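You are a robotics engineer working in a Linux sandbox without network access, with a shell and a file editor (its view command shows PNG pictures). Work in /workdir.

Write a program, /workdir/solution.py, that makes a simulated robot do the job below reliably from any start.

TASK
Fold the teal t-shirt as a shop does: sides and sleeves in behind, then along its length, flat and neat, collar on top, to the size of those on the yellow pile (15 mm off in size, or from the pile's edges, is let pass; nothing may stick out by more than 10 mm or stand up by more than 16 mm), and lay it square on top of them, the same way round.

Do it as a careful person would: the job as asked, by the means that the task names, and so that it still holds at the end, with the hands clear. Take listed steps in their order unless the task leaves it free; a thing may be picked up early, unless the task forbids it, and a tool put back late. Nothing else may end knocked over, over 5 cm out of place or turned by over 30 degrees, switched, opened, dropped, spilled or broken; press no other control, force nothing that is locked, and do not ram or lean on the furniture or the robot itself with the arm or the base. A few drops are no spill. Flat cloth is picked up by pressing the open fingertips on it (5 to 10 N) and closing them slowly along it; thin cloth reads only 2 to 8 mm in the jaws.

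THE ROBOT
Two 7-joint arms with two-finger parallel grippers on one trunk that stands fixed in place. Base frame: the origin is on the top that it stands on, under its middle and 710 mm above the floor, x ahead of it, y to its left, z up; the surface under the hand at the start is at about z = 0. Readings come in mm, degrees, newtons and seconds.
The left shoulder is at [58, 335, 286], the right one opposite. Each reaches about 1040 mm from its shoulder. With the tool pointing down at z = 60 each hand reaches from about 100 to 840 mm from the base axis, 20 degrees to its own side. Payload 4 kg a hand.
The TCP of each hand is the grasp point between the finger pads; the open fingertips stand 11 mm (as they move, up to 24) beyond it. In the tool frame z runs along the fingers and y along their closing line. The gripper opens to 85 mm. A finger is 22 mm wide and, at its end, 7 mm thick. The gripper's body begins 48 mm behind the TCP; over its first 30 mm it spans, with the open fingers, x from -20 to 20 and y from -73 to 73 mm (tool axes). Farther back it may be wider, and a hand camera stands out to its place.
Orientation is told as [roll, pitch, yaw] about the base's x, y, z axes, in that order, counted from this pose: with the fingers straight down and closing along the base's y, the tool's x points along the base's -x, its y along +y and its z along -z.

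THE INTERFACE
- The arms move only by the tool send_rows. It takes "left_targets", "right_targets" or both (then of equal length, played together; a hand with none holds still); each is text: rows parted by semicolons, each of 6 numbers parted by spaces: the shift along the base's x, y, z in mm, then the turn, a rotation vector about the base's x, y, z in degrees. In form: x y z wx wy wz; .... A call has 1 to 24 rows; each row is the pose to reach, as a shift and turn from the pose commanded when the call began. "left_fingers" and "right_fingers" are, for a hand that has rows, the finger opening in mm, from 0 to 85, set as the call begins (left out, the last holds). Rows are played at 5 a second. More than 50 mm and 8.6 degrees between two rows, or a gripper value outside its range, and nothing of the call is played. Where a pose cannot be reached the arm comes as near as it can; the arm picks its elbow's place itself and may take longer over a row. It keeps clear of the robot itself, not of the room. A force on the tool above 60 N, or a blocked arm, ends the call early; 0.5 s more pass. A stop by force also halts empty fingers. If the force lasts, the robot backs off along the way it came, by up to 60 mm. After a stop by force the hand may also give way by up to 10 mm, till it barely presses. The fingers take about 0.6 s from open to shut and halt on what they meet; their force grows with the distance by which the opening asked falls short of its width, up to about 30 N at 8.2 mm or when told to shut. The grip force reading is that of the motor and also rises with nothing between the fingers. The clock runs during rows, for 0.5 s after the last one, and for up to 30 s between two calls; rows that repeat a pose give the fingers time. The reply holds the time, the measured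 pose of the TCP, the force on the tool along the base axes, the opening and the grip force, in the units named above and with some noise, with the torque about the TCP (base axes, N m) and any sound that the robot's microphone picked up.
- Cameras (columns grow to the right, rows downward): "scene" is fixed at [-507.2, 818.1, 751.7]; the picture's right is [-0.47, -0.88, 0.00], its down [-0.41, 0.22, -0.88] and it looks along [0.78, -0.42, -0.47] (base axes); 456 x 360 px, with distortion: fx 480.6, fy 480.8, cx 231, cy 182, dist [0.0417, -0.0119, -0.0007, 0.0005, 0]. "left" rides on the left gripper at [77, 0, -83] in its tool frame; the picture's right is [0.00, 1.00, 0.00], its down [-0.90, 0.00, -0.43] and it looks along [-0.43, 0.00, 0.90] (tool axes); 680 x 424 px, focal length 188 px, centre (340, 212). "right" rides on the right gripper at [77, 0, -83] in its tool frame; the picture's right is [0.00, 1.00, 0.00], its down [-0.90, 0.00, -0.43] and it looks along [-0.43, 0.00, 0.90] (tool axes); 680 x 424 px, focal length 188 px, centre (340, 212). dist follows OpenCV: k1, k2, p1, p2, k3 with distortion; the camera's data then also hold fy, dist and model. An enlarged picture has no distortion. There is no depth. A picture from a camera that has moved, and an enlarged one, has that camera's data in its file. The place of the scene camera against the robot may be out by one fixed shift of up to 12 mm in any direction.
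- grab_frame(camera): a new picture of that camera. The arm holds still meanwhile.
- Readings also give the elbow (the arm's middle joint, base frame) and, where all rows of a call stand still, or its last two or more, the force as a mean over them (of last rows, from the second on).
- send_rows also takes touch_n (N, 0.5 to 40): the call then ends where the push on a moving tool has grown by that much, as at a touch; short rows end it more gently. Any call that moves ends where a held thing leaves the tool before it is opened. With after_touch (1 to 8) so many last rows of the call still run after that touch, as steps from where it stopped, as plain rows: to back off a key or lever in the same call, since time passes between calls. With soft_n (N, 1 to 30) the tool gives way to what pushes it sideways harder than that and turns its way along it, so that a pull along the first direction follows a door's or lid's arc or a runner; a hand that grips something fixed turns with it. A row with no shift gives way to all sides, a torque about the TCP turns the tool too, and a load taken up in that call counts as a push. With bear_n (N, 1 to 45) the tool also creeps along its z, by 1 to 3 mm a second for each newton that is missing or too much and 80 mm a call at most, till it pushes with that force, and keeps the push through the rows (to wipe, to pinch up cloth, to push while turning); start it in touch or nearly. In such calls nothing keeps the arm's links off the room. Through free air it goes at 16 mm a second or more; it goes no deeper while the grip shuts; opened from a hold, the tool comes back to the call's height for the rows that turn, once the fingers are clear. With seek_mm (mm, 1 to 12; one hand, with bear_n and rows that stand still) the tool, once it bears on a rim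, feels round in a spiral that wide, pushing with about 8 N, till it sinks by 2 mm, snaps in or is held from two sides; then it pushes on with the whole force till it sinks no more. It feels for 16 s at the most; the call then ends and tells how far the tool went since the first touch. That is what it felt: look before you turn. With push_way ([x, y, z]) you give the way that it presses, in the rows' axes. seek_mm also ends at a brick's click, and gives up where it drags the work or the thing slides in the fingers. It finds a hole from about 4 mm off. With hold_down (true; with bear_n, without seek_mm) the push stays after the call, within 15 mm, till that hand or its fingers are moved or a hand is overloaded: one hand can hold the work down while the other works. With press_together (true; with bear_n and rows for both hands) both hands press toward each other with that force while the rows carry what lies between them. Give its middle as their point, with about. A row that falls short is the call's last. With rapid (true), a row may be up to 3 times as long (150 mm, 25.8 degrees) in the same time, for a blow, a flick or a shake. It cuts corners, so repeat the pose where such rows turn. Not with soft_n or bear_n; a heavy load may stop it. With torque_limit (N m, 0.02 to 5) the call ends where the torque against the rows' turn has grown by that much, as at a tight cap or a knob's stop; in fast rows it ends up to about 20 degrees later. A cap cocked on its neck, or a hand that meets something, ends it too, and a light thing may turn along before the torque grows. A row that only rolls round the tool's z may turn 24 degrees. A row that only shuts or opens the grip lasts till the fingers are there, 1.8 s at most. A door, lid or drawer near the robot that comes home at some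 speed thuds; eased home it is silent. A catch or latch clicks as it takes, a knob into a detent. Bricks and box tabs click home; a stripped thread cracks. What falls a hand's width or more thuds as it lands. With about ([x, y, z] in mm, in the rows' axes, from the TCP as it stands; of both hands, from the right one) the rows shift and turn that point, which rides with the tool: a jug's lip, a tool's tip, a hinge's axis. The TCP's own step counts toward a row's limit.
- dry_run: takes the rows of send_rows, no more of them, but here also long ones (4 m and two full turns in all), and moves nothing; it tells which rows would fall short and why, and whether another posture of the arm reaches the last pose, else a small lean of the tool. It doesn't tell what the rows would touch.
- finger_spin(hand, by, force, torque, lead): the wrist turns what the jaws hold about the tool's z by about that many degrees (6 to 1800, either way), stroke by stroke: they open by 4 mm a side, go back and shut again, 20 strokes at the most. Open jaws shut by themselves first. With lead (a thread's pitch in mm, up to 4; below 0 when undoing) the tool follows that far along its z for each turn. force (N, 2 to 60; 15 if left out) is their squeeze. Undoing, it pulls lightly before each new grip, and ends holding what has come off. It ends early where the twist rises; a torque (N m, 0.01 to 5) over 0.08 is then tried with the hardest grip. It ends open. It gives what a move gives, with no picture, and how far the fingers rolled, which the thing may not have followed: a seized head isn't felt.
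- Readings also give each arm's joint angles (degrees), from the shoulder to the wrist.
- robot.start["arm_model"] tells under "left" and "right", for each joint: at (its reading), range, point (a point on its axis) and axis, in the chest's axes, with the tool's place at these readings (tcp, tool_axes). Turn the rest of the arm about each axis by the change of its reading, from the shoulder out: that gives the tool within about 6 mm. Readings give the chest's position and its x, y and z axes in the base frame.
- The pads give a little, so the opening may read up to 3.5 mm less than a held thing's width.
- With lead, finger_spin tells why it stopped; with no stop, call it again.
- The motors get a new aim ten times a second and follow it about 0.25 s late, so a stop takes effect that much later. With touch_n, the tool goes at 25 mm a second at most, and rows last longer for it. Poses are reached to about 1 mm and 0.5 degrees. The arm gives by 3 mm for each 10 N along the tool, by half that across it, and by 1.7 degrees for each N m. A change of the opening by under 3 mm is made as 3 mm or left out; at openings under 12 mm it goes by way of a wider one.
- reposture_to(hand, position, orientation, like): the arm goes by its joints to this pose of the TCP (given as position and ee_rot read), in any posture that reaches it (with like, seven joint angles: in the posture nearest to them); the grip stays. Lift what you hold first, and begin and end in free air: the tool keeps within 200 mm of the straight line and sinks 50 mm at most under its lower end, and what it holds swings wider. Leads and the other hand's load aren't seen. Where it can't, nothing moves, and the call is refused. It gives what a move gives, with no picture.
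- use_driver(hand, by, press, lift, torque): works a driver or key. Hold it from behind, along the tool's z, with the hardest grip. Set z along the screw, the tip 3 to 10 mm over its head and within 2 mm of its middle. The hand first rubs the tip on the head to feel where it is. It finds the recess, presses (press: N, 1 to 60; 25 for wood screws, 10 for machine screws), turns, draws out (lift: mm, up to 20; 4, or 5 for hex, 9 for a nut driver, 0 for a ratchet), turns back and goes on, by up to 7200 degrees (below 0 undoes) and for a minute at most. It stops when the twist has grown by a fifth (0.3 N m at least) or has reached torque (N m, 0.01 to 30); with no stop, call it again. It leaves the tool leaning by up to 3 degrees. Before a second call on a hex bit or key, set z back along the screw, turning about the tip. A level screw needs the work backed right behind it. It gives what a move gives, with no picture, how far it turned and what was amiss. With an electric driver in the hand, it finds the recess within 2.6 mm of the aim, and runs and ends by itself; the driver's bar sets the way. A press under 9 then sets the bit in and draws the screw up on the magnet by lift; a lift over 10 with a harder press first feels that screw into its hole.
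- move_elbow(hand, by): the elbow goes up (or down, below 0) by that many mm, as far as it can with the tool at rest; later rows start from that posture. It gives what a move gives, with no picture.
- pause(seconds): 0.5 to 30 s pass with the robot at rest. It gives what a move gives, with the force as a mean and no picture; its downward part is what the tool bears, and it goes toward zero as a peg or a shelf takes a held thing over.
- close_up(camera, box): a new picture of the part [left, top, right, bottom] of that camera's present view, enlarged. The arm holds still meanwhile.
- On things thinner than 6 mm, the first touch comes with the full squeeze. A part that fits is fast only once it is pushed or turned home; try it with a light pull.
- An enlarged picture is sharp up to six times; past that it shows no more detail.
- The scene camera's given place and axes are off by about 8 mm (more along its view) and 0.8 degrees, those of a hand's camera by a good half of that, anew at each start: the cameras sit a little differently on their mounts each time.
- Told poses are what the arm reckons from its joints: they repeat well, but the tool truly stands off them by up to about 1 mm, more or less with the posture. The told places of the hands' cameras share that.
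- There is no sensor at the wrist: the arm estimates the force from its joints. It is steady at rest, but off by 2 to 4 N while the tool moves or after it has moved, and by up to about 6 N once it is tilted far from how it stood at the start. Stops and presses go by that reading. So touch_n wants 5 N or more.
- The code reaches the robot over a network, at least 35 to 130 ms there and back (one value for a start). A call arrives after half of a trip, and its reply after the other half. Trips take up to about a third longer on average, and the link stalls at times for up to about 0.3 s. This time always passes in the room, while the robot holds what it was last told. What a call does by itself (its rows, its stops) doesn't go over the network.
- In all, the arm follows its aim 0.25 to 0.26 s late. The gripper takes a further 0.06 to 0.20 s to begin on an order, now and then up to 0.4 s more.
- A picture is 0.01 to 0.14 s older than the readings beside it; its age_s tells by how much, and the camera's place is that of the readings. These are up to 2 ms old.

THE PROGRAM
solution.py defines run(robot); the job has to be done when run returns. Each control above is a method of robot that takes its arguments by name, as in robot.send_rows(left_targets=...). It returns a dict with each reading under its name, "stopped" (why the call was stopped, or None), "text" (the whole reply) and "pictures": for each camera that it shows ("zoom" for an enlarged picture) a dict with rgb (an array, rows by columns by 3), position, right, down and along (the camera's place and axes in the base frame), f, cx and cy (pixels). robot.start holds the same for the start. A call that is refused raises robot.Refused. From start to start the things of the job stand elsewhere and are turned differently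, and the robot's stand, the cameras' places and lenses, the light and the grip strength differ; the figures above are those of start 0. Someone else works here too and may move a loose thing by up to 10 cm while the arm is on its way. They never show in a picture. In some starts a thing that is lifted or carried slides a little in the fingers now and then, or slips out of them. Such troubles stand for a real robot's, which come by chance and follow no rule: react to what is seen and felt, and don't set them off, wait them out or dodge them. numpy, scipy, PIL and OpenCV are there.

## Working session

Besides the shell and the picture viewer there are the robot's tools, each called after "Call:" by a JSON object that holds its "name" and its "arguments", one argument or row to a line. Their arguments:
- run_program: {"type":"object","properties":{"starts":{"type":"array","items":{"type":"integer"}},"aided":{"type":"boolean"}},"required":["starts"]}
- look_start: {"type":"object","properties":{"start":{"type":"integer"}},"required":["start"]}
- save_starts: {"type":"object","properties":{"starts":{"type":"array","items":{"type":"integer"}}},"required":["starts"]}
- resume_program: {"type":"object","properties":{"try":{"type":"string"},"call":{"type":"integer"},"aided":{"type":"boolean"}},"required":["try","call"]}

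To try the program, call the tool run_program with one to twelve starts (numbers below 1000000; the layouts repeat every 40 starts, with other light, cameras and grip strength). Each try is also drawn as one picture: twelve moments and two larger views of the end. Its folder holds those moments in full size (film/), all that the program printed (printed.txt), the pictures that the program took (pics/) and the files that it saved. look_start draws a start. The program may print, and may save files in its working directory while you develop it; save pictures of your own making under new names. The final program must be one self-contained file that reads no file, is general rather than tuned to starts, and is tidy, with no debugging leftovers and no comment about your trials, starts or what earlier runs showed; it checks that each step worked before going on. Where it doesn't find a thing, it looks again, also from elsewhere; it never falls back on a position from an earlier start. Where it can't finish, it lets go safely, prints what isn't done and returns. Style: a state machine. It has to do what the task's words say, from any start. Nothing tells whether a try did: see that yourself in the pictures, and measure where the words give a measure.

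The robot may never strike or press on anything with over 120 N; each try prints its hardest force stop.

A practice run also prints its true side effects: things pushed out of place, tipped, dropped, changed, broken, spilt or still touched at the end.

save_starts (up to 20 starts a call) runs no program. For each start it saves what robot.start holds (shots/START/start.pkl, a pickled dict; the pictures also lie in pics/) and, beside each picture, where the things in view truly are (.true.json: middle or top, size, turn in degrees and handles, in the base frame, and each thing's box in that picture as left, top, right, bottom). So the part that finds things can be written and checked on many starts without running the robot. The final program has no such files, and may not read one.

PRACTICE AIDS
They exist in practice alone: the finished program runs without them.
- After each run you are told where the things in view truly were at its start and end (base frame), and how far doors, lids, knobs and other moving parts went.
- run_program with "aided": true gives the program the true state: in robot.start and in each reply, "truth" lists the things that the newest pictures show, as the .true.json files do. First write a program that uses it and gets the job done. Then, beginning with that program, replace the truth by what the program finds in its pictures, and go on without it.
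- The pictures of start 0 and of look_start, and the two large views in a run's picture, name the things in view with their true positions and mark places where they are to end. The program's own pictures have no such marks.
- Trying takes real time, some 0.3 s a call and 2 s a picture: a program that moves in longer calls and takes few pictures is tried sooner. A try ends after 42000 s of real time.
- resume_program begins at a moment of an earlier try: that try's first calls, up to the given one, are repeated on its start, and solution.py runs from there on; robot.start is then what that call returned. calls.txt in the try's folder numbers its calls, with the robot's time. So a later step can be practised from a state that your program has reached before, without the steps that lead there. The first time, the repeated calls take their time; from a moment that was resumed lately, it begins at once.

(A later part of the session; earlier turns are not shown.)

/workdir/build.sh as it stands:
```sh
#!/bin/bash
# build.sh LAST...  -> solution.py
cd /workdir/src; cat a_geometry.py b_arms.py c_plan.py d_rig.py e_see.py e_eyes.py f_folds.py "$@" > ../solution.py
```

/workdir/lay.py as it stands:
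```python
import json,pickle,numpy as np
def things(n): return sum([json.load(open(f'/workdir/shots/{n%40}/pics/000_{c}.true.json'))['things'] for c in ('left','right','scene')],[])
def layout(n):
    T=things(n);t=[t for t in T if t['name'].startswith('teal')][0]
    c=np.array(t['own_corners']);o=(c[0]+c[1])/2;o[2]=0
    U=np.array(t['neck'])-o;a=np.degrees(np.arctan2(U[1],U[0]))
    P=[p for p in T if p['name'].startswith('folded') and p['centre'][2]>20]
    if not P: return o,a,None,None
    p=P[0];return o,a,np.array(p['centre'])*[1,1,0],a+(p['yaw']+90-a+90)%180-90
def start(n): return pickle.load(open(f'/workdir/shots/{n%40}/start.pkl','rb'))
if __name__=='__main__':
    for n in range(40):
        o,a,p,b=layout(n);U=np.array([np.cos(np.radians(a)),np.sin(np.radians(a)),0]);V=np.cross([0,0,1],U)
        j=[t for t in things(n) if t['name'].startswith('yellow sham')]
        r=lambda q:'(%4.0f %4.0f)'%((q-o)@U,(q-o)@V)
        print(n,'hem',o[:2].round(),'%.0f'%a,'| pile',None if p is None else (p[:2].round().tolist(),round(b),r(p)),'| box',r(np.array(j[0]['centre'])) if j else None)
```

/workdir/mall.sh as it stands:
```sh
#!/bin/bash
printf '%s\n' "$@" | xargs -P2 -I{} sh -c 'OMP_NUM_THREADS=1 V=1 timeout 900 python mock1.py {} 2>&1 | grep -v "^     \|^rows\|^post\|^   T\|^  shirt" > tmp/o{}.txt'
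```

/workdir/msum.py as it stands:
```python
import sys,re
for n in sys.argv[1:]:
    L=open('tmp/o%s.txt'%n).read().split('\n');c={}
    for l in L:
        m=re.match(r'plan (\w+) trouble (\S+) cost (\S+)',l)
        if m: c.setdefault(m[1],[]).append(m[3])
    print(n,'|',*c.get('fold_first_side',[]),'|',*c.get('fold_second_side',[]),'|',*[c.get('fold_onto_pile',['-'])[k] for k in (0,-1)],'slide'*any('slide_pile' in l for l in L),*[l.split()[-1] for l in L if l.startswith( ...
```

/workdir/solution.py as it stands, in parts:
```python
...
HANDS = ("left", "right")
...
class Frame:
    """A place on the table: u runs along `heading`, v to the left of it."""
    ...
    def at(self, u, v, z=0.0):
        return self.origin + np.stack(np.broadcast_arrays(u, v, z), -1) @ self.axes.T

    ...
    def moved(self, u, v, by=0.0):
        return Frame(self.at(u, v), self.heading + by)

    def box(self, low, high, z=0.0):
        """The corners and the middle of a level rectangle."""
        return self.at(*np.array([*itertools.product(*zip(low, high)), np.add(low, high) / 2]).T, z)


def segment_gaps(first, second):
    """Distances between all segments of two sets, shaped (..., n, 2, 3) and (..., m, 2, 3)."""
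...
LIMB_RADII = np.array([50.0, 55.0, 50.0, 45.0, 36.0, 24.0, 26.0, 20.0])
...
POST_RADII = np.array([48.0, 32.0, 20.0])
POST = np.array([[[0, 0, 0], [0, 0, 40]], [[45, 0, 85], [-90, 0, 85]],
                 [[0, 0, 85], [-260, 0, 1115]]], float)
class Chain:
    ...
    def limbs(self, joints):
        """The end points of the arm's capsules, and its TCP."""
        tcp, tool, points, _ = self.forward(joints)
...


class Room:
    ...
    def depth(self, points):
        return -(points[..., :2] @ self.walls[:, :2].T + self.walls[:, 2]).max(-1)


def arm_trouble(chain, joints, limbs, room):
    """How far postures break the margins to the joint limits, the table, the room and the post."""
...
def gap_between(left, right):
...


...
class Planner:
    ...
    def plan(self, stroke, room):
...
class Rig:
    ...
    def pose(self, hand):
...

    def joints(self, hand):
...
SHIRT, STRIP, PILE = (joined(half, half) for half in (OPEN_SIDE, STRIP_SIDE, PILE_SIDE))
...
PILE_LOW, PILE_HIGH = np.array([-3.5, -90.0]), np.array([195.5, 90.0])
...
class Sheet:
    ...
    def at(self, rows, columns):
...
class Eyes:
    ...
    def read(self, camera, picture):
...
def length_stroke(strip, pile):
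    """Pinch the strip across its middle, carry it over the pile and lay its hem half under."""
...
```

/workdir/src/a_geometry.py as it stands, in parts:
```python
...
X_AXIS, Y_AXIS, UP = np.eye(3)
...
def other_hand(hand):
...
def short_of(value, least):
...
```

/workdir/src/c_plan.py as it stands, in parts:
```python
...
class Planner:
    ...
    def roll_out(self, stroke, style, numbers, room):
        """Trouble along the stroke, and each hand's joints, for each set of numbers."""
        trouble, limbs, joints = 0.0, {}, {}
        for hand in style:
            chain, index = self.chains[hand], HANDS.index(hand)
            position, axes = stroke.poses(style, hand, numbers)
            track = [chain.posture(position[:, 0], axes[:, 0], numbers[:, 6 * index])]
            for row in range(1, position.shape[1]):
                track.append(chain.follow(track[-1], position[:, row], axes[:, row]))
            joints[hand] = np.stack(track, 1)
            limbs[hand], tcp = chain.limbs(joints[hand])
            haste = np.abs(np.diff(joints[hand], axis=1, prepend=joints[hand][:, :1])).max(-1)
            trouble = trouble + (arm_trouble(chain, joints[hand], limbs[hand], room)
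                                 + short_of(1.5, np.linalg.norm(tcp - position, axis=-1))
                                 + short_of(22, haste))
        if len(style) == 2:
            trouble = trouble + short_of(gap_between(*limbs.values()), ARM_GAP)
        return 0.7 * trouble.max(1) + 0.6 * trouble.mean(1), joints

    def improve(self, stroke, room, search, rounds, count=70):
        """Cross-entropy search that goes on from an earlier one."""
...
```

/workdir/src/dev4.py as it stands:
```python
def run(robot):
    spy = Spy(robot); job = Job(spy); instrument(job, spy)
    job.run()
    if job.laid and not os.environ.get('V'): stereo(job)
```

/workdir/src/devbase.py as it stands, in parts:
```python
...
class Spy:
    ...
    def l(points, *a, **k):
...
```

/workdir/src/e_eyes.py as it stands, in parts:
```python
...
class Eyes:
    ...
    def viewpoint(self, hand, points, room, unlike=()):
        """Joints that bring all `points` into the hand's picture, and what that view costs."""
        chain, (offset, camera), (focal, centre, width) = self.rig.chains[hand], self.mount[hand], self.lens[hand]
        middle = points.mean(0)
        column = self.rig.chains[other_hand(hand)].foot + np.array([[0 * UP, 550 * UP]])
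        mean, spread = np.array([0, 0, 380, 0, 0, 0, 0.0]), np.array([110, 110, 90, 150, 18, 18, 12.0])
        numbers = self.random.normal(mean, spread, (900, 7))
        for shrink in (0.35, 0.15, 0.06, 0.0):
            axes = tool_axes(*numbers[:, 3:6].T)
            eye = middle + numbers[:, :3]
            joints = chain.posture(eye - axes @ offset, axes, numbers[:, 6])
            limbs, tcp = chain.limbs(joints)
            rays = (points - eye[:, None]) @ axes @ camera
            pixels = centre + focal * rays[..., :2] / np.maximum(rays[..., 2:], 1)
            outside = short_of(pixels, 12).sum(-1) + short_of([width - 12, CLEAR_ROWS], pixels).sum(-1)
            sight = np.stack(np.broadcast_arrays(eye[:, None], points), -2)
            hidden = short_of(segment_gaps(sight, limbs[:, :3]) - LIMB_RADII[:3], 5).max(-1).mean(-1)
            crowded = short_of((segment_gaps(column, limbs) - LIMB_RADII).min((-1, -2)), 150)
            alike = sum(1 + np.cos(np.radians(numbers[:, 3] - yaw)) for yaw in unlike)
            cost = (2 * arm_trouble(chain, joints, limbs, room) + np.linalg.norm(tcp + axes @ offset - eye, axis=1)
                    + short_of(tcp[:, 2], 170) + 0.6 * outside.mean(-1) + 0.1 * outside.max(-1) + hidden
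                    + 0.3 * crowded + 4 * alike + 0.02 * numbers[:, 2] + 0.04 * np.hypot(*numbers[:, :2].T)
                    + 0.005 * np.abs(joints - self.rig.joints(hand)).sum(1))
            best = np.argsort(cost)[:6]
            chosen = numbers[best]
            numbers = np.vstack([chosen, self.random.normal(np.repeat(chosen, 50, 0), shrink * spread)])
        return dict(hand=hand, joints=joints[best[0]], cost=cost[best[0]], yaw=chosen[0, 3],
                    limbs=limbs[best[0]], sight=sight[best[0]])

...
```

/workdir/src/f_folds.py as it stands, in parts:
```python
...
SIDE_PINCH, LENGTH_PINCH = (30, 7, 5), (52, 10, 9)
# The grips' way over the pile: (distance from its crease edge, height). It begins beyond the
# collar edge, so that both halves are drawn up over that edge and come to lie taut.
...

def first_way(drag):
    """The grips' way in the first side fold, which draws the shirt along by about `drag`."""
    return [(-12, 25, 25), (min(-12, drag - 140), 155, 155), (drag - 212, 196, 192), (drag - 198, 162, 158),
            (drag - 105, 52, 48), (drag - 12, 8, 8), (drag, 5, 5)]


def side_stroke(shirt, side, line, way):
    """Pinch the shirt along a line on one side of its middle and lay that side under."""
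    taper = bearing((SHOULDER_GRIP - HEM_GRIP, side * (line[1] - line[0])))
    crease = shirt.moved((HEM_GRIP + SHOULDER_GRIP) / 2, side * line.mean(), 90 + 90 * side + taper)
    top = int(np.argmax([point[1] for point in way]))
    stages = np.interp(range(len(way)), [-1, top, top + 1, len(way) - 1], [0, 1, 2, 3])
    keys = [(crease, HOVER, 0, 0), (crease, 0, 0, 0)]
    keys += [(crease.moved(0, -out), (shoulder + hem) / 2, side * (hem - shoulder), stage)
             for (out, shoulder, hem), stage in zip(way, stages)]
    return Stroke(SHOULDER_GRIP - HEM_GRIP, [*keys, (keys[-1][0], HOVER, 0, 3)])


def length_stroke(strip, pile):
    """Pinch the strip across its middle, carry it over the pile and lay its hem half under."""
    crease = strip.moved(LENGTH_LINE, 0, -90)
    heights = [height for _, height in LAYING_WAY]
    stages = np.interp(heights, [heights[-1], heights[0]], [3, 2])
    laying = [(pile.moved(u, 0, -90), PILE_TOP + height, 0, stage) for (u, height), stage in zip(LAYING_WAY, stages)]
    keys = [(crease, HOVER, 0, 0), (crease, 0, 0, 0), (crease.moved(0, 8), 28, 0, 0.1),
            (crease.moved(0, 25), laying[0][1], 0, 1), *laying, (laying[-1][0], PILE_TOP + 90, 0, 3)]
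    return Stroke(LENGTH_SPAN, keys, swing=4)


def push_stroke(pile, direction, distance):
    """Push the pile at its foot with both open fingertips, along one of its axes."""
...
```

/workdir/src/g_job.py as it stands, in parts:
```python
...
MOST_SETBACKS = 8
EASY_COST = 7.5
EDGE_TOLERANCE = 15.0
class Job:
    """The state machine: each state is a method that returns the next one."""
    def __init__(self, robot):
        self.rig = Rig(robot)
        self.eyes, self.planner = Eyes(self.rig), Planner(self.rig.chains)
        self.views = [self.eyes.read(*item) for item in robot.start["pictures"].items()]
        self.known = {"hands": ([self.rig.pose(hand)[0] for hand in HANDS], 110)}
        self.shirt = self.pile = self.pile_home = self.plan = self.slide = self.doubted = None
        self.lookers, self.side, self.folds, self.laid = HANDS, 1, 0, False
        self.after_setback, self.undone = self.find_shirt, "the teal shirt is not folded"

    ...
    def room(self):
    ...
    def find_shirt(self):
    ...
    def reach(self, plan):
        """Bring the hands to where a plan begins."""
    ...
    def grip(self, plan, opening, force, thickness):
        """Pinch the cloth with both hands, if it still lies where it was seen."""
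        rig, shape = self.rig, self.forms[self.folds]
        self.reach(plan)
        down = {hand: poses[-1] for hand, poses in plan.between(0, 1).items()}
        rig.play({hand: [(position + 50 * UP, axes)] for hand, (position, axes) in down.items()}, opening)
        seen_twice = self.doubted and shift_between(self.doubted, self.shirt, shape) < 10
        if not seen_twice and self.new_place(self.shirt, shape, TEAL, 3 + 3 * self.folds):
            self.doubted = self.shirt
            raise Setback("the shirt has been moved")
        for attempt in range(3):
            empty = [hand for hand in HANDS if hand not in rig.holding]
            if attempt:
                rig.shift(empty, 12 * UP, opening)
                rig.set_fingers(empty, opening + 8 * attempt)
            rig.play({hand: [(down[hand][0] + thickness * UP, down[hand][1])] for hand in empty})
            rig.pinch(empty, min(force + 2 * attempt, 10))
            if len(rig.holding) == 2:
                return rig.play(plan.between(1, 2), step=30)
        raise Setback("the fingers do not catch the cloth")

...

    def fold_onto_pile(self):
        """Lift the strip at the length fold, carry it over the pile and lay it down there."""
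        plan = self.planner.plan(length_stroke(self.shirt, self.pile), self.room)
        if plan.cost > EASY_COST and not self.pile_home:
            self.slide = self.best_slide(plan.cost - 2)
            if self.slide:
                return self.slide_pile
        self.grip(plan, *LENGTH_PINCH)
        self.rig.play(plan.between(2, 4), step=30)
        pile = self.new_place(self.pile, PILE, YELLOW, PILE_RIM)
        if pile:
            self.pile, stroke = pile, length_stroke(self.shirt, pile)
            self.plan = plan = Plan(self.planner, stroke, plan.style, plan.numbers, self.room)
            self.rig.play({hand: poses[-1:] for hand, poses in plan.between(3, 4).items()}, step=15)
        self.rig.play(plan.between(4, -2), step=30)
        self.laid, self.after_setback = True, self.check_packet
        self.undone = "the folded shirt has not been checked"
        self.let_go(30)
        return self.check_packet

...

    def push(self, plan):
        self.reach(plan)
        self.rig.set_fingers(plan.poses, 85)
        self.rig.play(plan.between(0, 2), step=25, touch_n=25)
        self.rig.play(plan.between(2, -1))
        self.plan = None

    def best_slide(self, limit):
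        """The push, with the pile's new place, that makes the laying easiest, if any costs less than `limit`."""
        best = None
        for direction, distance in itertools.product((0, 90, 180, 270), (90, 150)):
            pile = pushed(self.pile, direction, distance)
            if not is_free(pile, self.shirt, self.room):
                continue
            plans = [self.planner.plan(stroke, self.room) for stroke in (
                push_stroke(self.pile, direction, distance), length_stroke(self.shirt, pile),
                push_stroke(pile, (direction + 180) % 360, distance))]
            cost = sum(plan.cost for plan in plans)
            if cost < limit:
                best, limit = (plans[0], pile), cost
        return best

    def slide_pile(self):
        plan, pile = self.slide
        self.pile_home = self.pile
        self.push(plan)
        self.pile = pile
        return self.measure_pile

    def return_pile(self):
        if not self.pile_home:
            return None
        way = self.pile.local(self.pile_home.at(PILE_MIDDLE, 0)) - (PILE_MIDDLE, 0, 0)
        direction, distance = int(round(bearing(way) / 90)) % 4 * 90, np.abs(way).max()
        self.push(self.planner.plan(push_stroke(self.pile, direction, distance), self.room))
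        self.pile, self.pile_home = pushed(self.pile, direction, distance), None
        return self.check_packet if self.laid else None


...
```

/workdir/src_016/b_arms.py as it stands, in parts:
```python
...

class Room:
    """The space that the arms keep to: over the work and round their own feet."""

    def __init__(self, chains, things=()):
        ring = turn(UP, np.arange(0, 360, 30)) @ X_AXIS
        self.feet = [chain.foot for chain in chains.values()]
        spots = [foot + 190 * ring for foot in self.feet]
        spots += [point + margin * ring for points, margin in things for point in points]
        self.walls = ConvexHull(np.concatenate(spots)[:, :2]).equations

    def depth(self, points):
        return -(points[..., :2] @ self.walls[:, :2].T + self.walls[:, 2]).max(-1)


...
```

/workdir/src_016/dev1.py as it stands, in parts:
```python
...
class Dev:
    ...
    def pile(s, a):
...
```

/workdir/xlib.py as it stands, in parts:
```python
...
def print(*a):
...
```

```bash
cd /workdir && timeout 578 ./mall.sh $(seq 22 39); python msum.py $(seq 22 39)
```

```text
22 | 0.1 0.0 | 0.0 | 5.4 5.4   cpu 56 t 140 20 
23 | 0.1 0.1 | 0.1 | 44.8 44.7 slide 109.5 ['SETBACK slide_pile the arms find no clear way', "SETBACK fold_onto_pile the work is out of the arms' reach", "SETBACK fold_onto_pile the work is out of the arms' reach", "SETBACK fold_onto_pile the work is out of the arms' reach", "SETBACK fold_onto_pile the work is out of the arms' reach", "SETBACK fold_onto_pile the work is out of the arms' reach", "SETBACK fold_onto_pile the work is out of the arms' reach", "SETBACK fold_onto_pile the work is out of the arms' reach", 'Not done: the teal shirt is not folded.'] cpu 190 t 198 34 
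24 | 0.8 0.7 | 0.8 | 51.8 4.0 slide  cpu 117 t 167 23 
25 | 0.0 0.0 | 0.0 | 1.2 1.2  19.8 16.9 19.4 16.7 17.0 11.5  cpu 55 t 135 19 
26 | 1.3 0.8 | 0.7 | 7.0 7.0   cpu 45 t 125 17 
27 | 0.1 0.0 | 0.0 | 2.5 2.5   cpu 45 t 130 18 
28 | 0.0 0.0 | 0.0 | 0.9 0.9  18.7 13.8 18.1 14.7 13.8 10.4  cpu 47 t 140 20 
29 | 0.0 0.0 | 0.0 | 0.9 0.9   cpu 26 t 120 16 
30 | 0.2 0.3 | 0.3 | 4.3 4.3   cpu 41 t 125 17 
31 | 2.0 1.0 0.5 0.5 | 0.5 | 6.9 6.9   cpu 61 t 141 20 
32 | 0.0 0.0 | 0.0 | 1.0 1.0  17.7 14.3 17.2 14.2 14.7 10.4  cpu 45 t 135 19 
33 | 0.7 0.8 | 0.7 | 25.4 3.4 slide  cpu 123 t 172 24 
34 | 0.0 0.0 | 0.0 | 1.6 1.6   cpu 29 t 145 21 
35 | 0.3 0.4 | 0.4 | 4.5 4.5   cpu 47 t 130 18 
36 | 0.8 0.7 | 0.7 | 10.1 36.6   cpu 98 t 141 20 
37 | 1.6 0.1 | 0.1 | 1.9 1.9   cpu 41 t 145 21 
38 | 0.3 0.1 | 0.1 | 6.1 6.1   cpu 46 t 130 18 Traceback (most recent call last):
  File "/workdir/msum.py", line 7, in <module>
    print(n,'|',*c.get('fold_first_side',[]),'|',*c.get('fold_second_side',[]),'|',*[c.get('fold_onto_pile',['-'])[k] for k in (0,-1)],'slide'*any('slide_pile' in l for l in L),*[l.split()[-1] for l in L if l.startswith('  route') and float(l.split()[-1])>4],[l[:70] for l in L if l.startswith(('SETB','Not','Trace'))] or '',re.sub(r'^\d+ | repostures|bad 0 \[\]','',L[-2])[:110])
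                                                                                                                                                                                                                                                                                                                                                                               ~^^^^
IndexError: list index out of range
```

```bash
cd /workdir && pkill -f mock1.py; ./build.sh g_job.py && cat > t.py <<'EOF'
import lay
exec(open('solution.py').read())
class R: pass
for n in range(40):
    r=R();r.start=lay.start(n);j=Job(r);j.find_shirt() if n not in () else 0;room=j.room;out=[]
    for h in HANDS:
        c=j.rig.chains[h];q=j.rig.joints(h);limbs,tcp=c.limbs(q)
        slack=np.minimum(q-c.limits[:,0],c.limits[:,1]-q).min()
        inside=room.depth(limbs[1:]).min(-1)-LIMB_RADII[1:]
        post=(segment_gaps(limbs[1:],POST)-LIMB_RADII[1:,None]-POST_RADII).min()
        t=arm_trouble(c,q,limbs,room)
        if t>3: out.append((h,'t %.0f slack %.0f elbow %.0f inside %.0f(%d) post %.0f'%(t,slack,q[3],inside.min(),inside.argmin(),post),tcp.round().tolist()))
    g=gap_between(*[j.rig.chains[h].limbs(j.rig.joints(h))[0] for h in HANDS])
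    if out or g<22: print(n,out,round(g))
EOF
python t.py 2>&1 | tail -20; grep -v "best_match\|trace" tmp/o23.txt | cut -c1-170 | head -40
```

```text
9 [('left', 't 45 slack 25 elbow 97 inside -90(0) post 272', [404.0, 363.0, 342.0])] 213
10 [('left', 't 6 slack 24 elbow 87 inside -13(0) post 275', [468.0, 277.0, 313.0])] 304
11 [('right', 't 46 slack 34 elbow 92 inside -93(0) post 275', [471.0, -272.0, 273.0])] 268
19 [('left', 't 12 slack 26 elbow 89 inside -24(0) post 275', [460.0, 289.0, 309.0])] 264
25 [('left', 't 32 slack 29 elbow 96 inside -63(0) post 274', [436.0, 326.0, 292.0])] 373
28 [('left', 't 31 slack 32 elbow 93 inside -61(0) post 275', [459.0, 290.0, 285.0])] 294
32 [('left', 't 30 slack 29 elbow 93 inside -59(0) post 275', [448.0, 308.0, 301.0])] 327
34 [('left', 't 11 slack 28 elbow 90 inside -21(0) post 276', [477.0, 260.0, 278.0])] 284
STATE find_shirt
STATE measure_shirt
STATE find_pile
  fit_pile 1.00
STATE fold_first_side
plan fold_first_side trouble 0.0 cost 0.1 {'left': (1, 0), 'right': (-1, 1)} [1, 0, 0, 0, 0, 0, 1, 6, 0, 1, 0, 0, 0, -1]
plan fold_first_side trouble 0.0 cost 0.1 {'left': (-1, 1), 'right': (1, 0)} [0, 0, 0, -2, -2, 2, -1, -5, 0, 0, 0, -4, 0, -1]
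  new_place ('teal', None)
shut t=28.4 real 26 
STATE check_shirt
STATE fold_second_side
plan fold_second_side trouble 0.0 cost 0.1 {'left': (-1, 0), 'right': (1, 0)} [0, 0, 0, -1, 0, 0, 0, -6, 0, 0, 0, -3, 2, -1]
  new_place ('teal', None)
shut t=60.6 real 41 
STATE check_shirt
  edge_line (-1, [-76.8, -77.6])
  edge_line (1, [76.7, 77.8])
STATE measure_pile
  fit_pile 1.00
STATE fold_onto_pile
plan fold_onto_pile trouble 38.3 cost 44.8 {'left': (-1, 0), 'right': (1, 1)} [-1, -15, -5, 5, 31, -1, 7, 23, 3, 4, 52, -14, -22, -8]
plan fold_onto_pile trouble 0.0 cost 1.5 {'right': (0, 0)} [-1, 0, 0, 1, 0, 0, -5, 24, 0, -1, 1, 0, 2, -1]
plan fold_onto_pile trouble 41.9 cost 48.4 {'left': (-1, 0), 'right': (1, 1)} [16, -9, 13, 4, 21, 19, 20, 16, -7, 17, 39, -4, -16, -12]
plan fold_onto_pile trouble 0.0 cost 4.6 {'right': (0, 1)} [4, 0, 1, -1, 4, -1, -20, 42, -1, 3, 1, 0, -8, 3]
plan fold_onto_pile trouble 0.0 cost 0.1 {'right': (0, 0)} [0, 0, 0, 0, -1, 0, -1, 5, 0, 0, 0, 0, 2, 1]
plan fold_onto_pile trouble 14.3 cost 23.4 {'left': (-1, 0), 'right': (1, 0)} [15, -20, -4, 15, 4, -8, 3, 22, -6, -1, 17, -52, -11, -7]
plan fold_onto_pile trouble 16.6 cost 17.8 {'left': (0, 1)} [22, 20, 0, 0, 0, 0, -1, 0, 0, 0, 0, 1, -1, -1]
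STATE slide_pile
  route n 3 trouble 109.5
SETBACK slide_pile the arms find no clear way
slide_pile: the arms find no clear way
STATE check_shirt
  edge_line (-1, [-76.7, -77.9])
  edge_line (1, [76.7, 77.9])
STATE measure_pile
  fit_pile 1.00
STATE fold_onto_pile
plan fold_onto_pile trouble 37.9 cost 45.2 {'left': (-1, 0), 'right': (1, 1)} [10, -17, -5, -2, 41, 2, 1, 21, 4, -1, 55, -8, -11, -19]
SETBACK fold_onto_pile the work is out of the arms' reach
fold_onto_pile: the work is out of the arms' reach
```

```bash
cd /workdir && for s in 20 23; do for d in runs/*_start$s; do echo $d; grep -h "^  shirt" $d/log.txt | tail -1; grep -h "plan fold_onto" $d/log.txt | head -1; done; done; grep -h "^  shirt" runs/015_start36/log.txt | tail -1; grep -h "plan fold_onto" runs/015_start36/log.txt | head -1; for n in 6 7 24 33 36; do echo $n; grep "plan fold_onto" tmp/o$n.txt | cut -c20-140 | head -1; done; python lay.py | awk 'NR==7||NR==8||NR==21||NR==24||NR==25||NR==34||NR==37'
```

```text
runs/015_start20
  shirt ([143.4, -189.1], 54.1) pile ([-112.2, 107.1], 56.4)
plan fold_onto_pile trouble 0.0 cost 5.8 {'left': (-1, 0), 'right': (1, 0)} [-1, -14, -4, 8, 18, -3, 16, 25, -2, 3, 45, -21, -13, -8]
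runs/015_start23
  shirt ([159.4, -152.5], 50.6) pile ([-144.7, 79.0], 47.0)
plan fold_onto_pile trouble 3.8 cost 10.7 {'left': (-1, 0), 'right': (1, 0)} [3, -18, -3, 20, 20, 3, 2, 22, -8, 2, 3, -41, 2, -15]
  shirt ([128.5, 209.0], -9.1) pile ([29.5, 503.7], 6.7)
plan fold_onto_pile trouble 0.3 cost 9.8 {'left': (-1, 0), 'right': (1, 0)} [-37, -19, -2, 4, 3, 5, 1, 24, 3, 5, 17, -54, 16, -6]
6
 trouble 33.5 cost 47.3 {'left': (-1, 0), 'right': (1, 0)} [-3, -7, 4, -3, 20, 11, -32, 38, 18, -18, 55, 15, 44, -37]
7
 trouble 0.0 cost 9.3 {'left': (-1, 0), 'right': (1, 0)} [3, -3, 0, 2, -2, -1, 18, 47, 12, 0, 45, 2, 12, 5]
24
 trouble 38.7 cost 51.8 {'left': (-1, 1), 'right': (1, 1)} [-1, -6, -3, 2, 20, -9, -22, 51, 13, 3, 55, 22, 4, 15]
33
 trouble 15.4 cost 25.4 {'left': (-1, 0), 'right': (1, 1)} [9, -2, 1, 6, 1, 3, -17, 36, 17, 11, 55, 10, 9, 9]
36
 trouble 0.0 cost 10.1 {'left': (-1, 0), 'right': (1, 0)} [-29, -16, 3, -10, 4, -6, -9, 26, 3, -9, 25, -55, 8, 6]
6 hem [169. 260.] 5 | pile ([179.0, 667.0], 21, '(  47  404)') | box (  83 -312)
7 hem [176. 326.] 4 | pile ([266.0, 667.0], 2, '( 114  334)') | box ( 128 -379)
20 hem [ 142. -194.] 54 | pile None | box ( 117 -328)
23 hem [ 163. -156.] 52 | pile None | box (  84 -331)
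24 hem [176. 276.] 4 | pile ([420.0, 664.0], -2, '( 271  370)') | box ( 128 -379)
33 hem [203. 292.] 0 | pile ([175.0, 650.0], 23, '( -26  358)') | box ( 125 -336)
36 hem [128. 208.] -8 | pile ([128.0, 516.0], 8, '( -45  305)') | box ( 201 -325)
```

```bash
cd /workdir && python - <<'EOF'
s=open('lay.py').read()
s=s.replace("    if not P: return o,a,None,None","    if not P:\n        x,y,b={20:(-112.2,107.1,56.4),23:(-144.7,79.0,47.0)}[n%40];return o,a,np.array([x+96*np.cos(np.radians(b)),y+96*np.sin(np.radians(b)),0]),b")
open('lay.py','w').write(s)
P='src/g_job.py';s=open(P).read()
s=s.replace('''        self.known = {"hands": ([self.rig.pose(hand)[0] for hand in HANDS], 110)}
''','''        self.known = {"hands": ([self.rig.pose(hand)[0] for hand in HANDS], 110),
                      "elbows": ([np.array(robot.start[hand + "_elbow"]) for hand in HANDS], 62)}
''');open(P,'w').write(s)
EOF
./build.sh g_job.py; cat > t.py <<'EOF'
import lay,sys
exec(open('solution.py').read())
class R: pass
ways={'252':LAYING_WAY,'252lo':[(252,190),(248,160),*LAYING_WAY[2:]],'232':[(232,215),(230,170),(200,140),*LAYING_WAY[3:]],'205':[(205,215),(205,190),(190,160),(92,58),(31,14),(21,9)]}
for n in map(int,sys.argv[1:]):
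    r=R();r.start=lay.start(n);j=Job(r);o,a,p,b=lay.layout(n);shirt=Frame(o,a);pile=Frame(p,b).moved(-96,0)
    j.known['s']=shirt.at(*SHIRT.T),130;j.known['p']=pile.box(PILE_LOW,PILE_HIGH),150;out=[]
    for k,LAYING_WAY in ways.items():
        pl=j.planner.plan(length_stroke(shirt,pile),j.room);out.append('%s: %.1f/%.1f'%(k,pl.trouble,pl.cost))
    print(n,*out,flush=True)
EOF
(OMP_NUM_THREADS=1 python t.py 3 4 6 7 20 23 > tmp/a.txt &  OMP_NUM_THREADS=1 python t.py 24 26 31 33 36 38 > tmp/b.txt; wait); cat tmp/a.txt tmp/b.txt
```

```text
3 252: 0.0/6.7 252lo: 0.0/6.3 232: 0.0/6.3 205: 0.0/5.7
4 252: 0.0/6.5 252lo: 0.0/6.1 232: 0.0/6.2 205: 0.0/6.2
6 252: 24.7/38.0 252lo: 32.9/45.4 232: 14.3/27.6 205: 0.0/8.6
7 252: 0.0/9.1 252lo: 0.0/8.6 232: 0.0/8.3 205: 0.0/7.4
20 252: 29.3/35.8 252lo: 25.5/31.2 232: 18.0/23.7 205: 0.0/5.9
23 252: 6.8/16.6 252lo: 9.4/17.4 232: 3.1/11.2 205: 2.2/9.7
24 252: 37.9/51.5 252lo: 32.4/45.7 232: 31.9/45.5 205: 14.3/30.8
26 252: 0.0/6.8 252lo: 0.0/6.4 232: 0.0/6.8 205: 0.0/6.7
31 252: 0.0/7.1 252lo: 0.0/5.8 232: 0.0/5.6 205: 0.0/5.2
33 252: 16.8/26.8 252lo: 14.5/25.9 232: 1.5/13.7 205: 0.0/7.5
36 252: 0.0/10.0 252lo: 0.0/8.4 232: 1.5/11.2 205: 0.0/8.5
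38 252: 0.0/6.4 252lo: 0.0/6.0 232: 0.0/6.6 205: 0.0/6.2
```

```bash
cd /workdir && cat > ed.py <<'EOF'
def sub(path, old, new, count=1):
    path='/workdir/src/'+path; s=open(path).read(); assert old in s, (path, old[:60]); open(path,'w').write(s.replace(old,new,count))
def between(path, a, b, new):
    path='/workdir/src/'+path; s=open(path).read(); i=s.index(a); j=s.index(b,i) if b else len(s); open(path,'w').write(s[:i]+new+s[j:])
EOF
python - <<'EOF'
from ed import *
sub('b_arms.py','''

class Room:''','''
    def clearance(self, limbs):
        """How far another arm's limbs keep from the upright line through this arm's shoulder."""
        line = self.foot + np.array([[0 * UP, 550 * UP]])
        return (segment_gaps(line, limbs) - LIMB_RADII).min((-1, -2))


class Room:''')
sub('e_eyes.py','''        column = self.rig.chains[other_hand(hand)].foot + np.array([[0 * UP, 550 * UP]])
''','')
sub('e_eyes.py','short_of((segment_gaps(column, limbs) - LIMB_RADII).min((-1, -2)), 150)','short_of(self.rig.chains[other_hand(hand)].clearance(limbs), 150)')
sub('c_plan.py','''ARM_GAP)
        return 0.7''','''ARM_GAP)
        else:
            trouble = trouble + short_of(self.chains[other_hand(hand)].clearance(limbs[hand]), 110)
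        return 0.7''')
between('f_folds.py','# The grips\' way over the pile','def first_way','''# Ways of the grips over the pile, as (distance from its crease edge, height), each with its price.
# The best begins well beyond the collar edge: both halves are drawn up over it and come to lie taut.
LAYING_END = [(150, 103), (92, 62), (31, 16), (20, 9)]
LAYING_WAYS = [([(252, 205), (248, 165), (205, 135), *LAYING_END], 0.0),
               ([(232, 205), (230, 168), (200, 138), *LAYING_END], 2.5),
               ([(218, 205), (218, 170), (196, 140), *LAYING_END], 6.0),
               ([(205, 205), (205, 175), (190, 145), *LAYING_END], 10.0)]


''')
sub('f_folds.py','def length_stroke(strip, pile):','def length_stroke(strip, pile, way):')
sub('f_folds.py','in LAYING_WAY]','in way]');sub('f_folds.py','zip(LAYING_WAY, stages)','zip(way, stages)')
P='g_job.py'
sub(P,'EASY_COST = 7.5','EASY_COST, SLIDE_PRICE = 11.0, 3.0')
sub(P,'''        self.lookers, self.side, self.folds, self.laid = HANDS, 1, 0, False
''','''        self.lookers, self.side, self.folds = HANDS, 1, 0
        self.may_slide, self.laid = True, False
''')
between(P,'    def fold_onto_pile','        self.grip(plan, *LENGTH_PINCH)','''    def plan_laying(self):
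        """The cost, the plan and the way of the best laying that is within reach."""
        options = []
        for way, price in LAYING_WAYS:
            plan = self.planner.plan(length_stroke(self.shirt, self.pile, way), self.room)
            options.append((plan.cost + price, plan, way))
            if plan.trouble < 0.5:
                break
        return min(options, key=lambda option: option[0])

    def fold_onto_pile(self):
        """Lift the strip at the length fold, carry it over the pile and lay it down there."""
        cost, plan, way = self.plan_laying()
        if cost > EASY_COST and self.may_slide:
            self.may_slide, self.slide = False, self.best_slide(cost - SLIDE_PRICE)
            if self.slide:
                return self.slide_pile
''')
sub(P,'length_stroke(self.shirt, pile)\n            self.plan','length_stroke(self.shirt, pile, way)\n            self.plan')
sub(P,'''                push_stroke(self.pile, direction, distance), length_stroke(self.shirt, pile),
''','''                push_stroke(self.pile, direction, distance), length_stroke(self.shirt, pile, LAYING_WAYS[0][0]),
''')
sub(P,'''    def push(self, plan):
        self.reach(plan)
''','''    def push(self, plan):
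''')
sub(P,'''        self.pile_home = self.pile
        self.push(plan)
''','''        self.reach(plan)
        self.pile_home = self.pile
        self.push(plan)
''')
sub(P,'''        self.push(self.planner.plan(push_stroke(self.pile, direction, distance), self.room))
''','''        plan = self.planner.plan(push_stroke(self.pile, direction, distance), self.room)
        self.reach(plan)
        self.push(plan)
''')
s=open('msum.py').read()
s=s.replace("*[c.get('fold_onto_pile',['-'])[k] for k in (0,-1)]","*c.get('fold_onto_pile',['-'])[:4],'..',c.get('fold_onto_pile',['-'])[-1]").replace("    L=open('tmp/o%s.txt'%n).read().split('\\n');c={}","    L=['','']+open('tmp/o%s.txt'%n).read().split('\\n');c={}").replace("[l[:70] for l in L if l.startswith(('SETB','Not','Trace'))]","sorted({l[:70] for l in L if l.startswith(('SETB','Not','Trace'))})").replace(">4],",">4][:8],")
open('msum.py','w').write(s)
EOF
./build.sh g_job.py devbase.py dev4.py; rm tmp/o*.txt; nohup ./mall.sh 20 23 6 33 9 11 25 28 32 24 7 36 15 16 17 18 19 21 39 >/dev/null 2>&1 &
sleep 570; python msum.py $(ls tmp/o*.txt | sed 's/[^0-9]//g')
```

```text
11 | 0.0 0.1 | 0.1 | 1.3 .. 1.3   cpu 39 t 125 17 
15 | 0.1 0.0 | 0.0 | 6.2 .. 6.2   cpu 42 t 126 17 
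16 | 1.6 0.8 | 0.8 | 5.9 .. 5.9   cpu 45 t 140 20 
17 | 1.1 0.7 | 0.7 | 8.7 .. 8.7   cpu 50 t 126 17 
18 | 0.0 0.0 | 0.0 | 1.9 .. 1.9   cpu 36 t 120 16 
19 | | | - .. -   
20 | 0.4 0.5 | 0.5 | 34.7 18.2 17.3 7.7 .. 4.4  5.0 9.8 4.5  cpu 112 t 130 18 
21 | | | - .. -   
23 | 0.1 0.1 | 0.1 | 14.4 11.3 10.8 10.7 .. 4.9   cpu 106 t 150 22 
24 | 0.8 0.7 | 0.8 | 50.1 39.4 42.1 29.3 .. 3.9 slide  cpu 137 t 167 23 
25 | 0.0 0.0 | 0.0 | 1.3 .. 1.3   cpu 28 t 125 17 
28 | 0.0 0.0 | 0.0 | 1.0 .. 1.0   cpu 32 t 120 16 
32 | 0.0 0.0 | 0.0 | 0.9 .. 0.9   cpu 32 t 135 19 
33 | 0.7 0.8 | 0.7 | 27.0 12.9 8.1 0.7 .. 3.9 slide  cpu 144 t 172 24 
36 | 0.8 0.7 | 0.7 | 11.0 .. 11.0   cpu 43 t 140 20 
6 | 0.9 0.7 | 0.7 | 36.2 23.2 12.0 0.1 .. 4.0 slide  cpu 142 t 172 24 
7 | 1.1 25.3 0.6 0.6 | 0.7 | 9.1 .. 9.1   cpu 57 t 131 18 
9 | 0.0 0.0 | 0.0 | 1.6 .. 1.6   cpu 31 t 130 18 
```

```bash
cd /workdir && sleep 60; python msum.py 19 21 39; pkill -f mock1.py; ./build.sh g_job.py devbase.py dev4.py
```

```text
19 | 0.0 0.0 | 0.0 | 1.3 .. 1.3   cpu 34 t 150 22 
21 | 0.8 3.2 0.7 0.7 | 0.9 | 2.5 .. 2.5   cpu 52 t 132 18 
39 | 0.5 0.5 | 0.5 | 8.2 .. 8.2   cpu 39 t 130 18 
```

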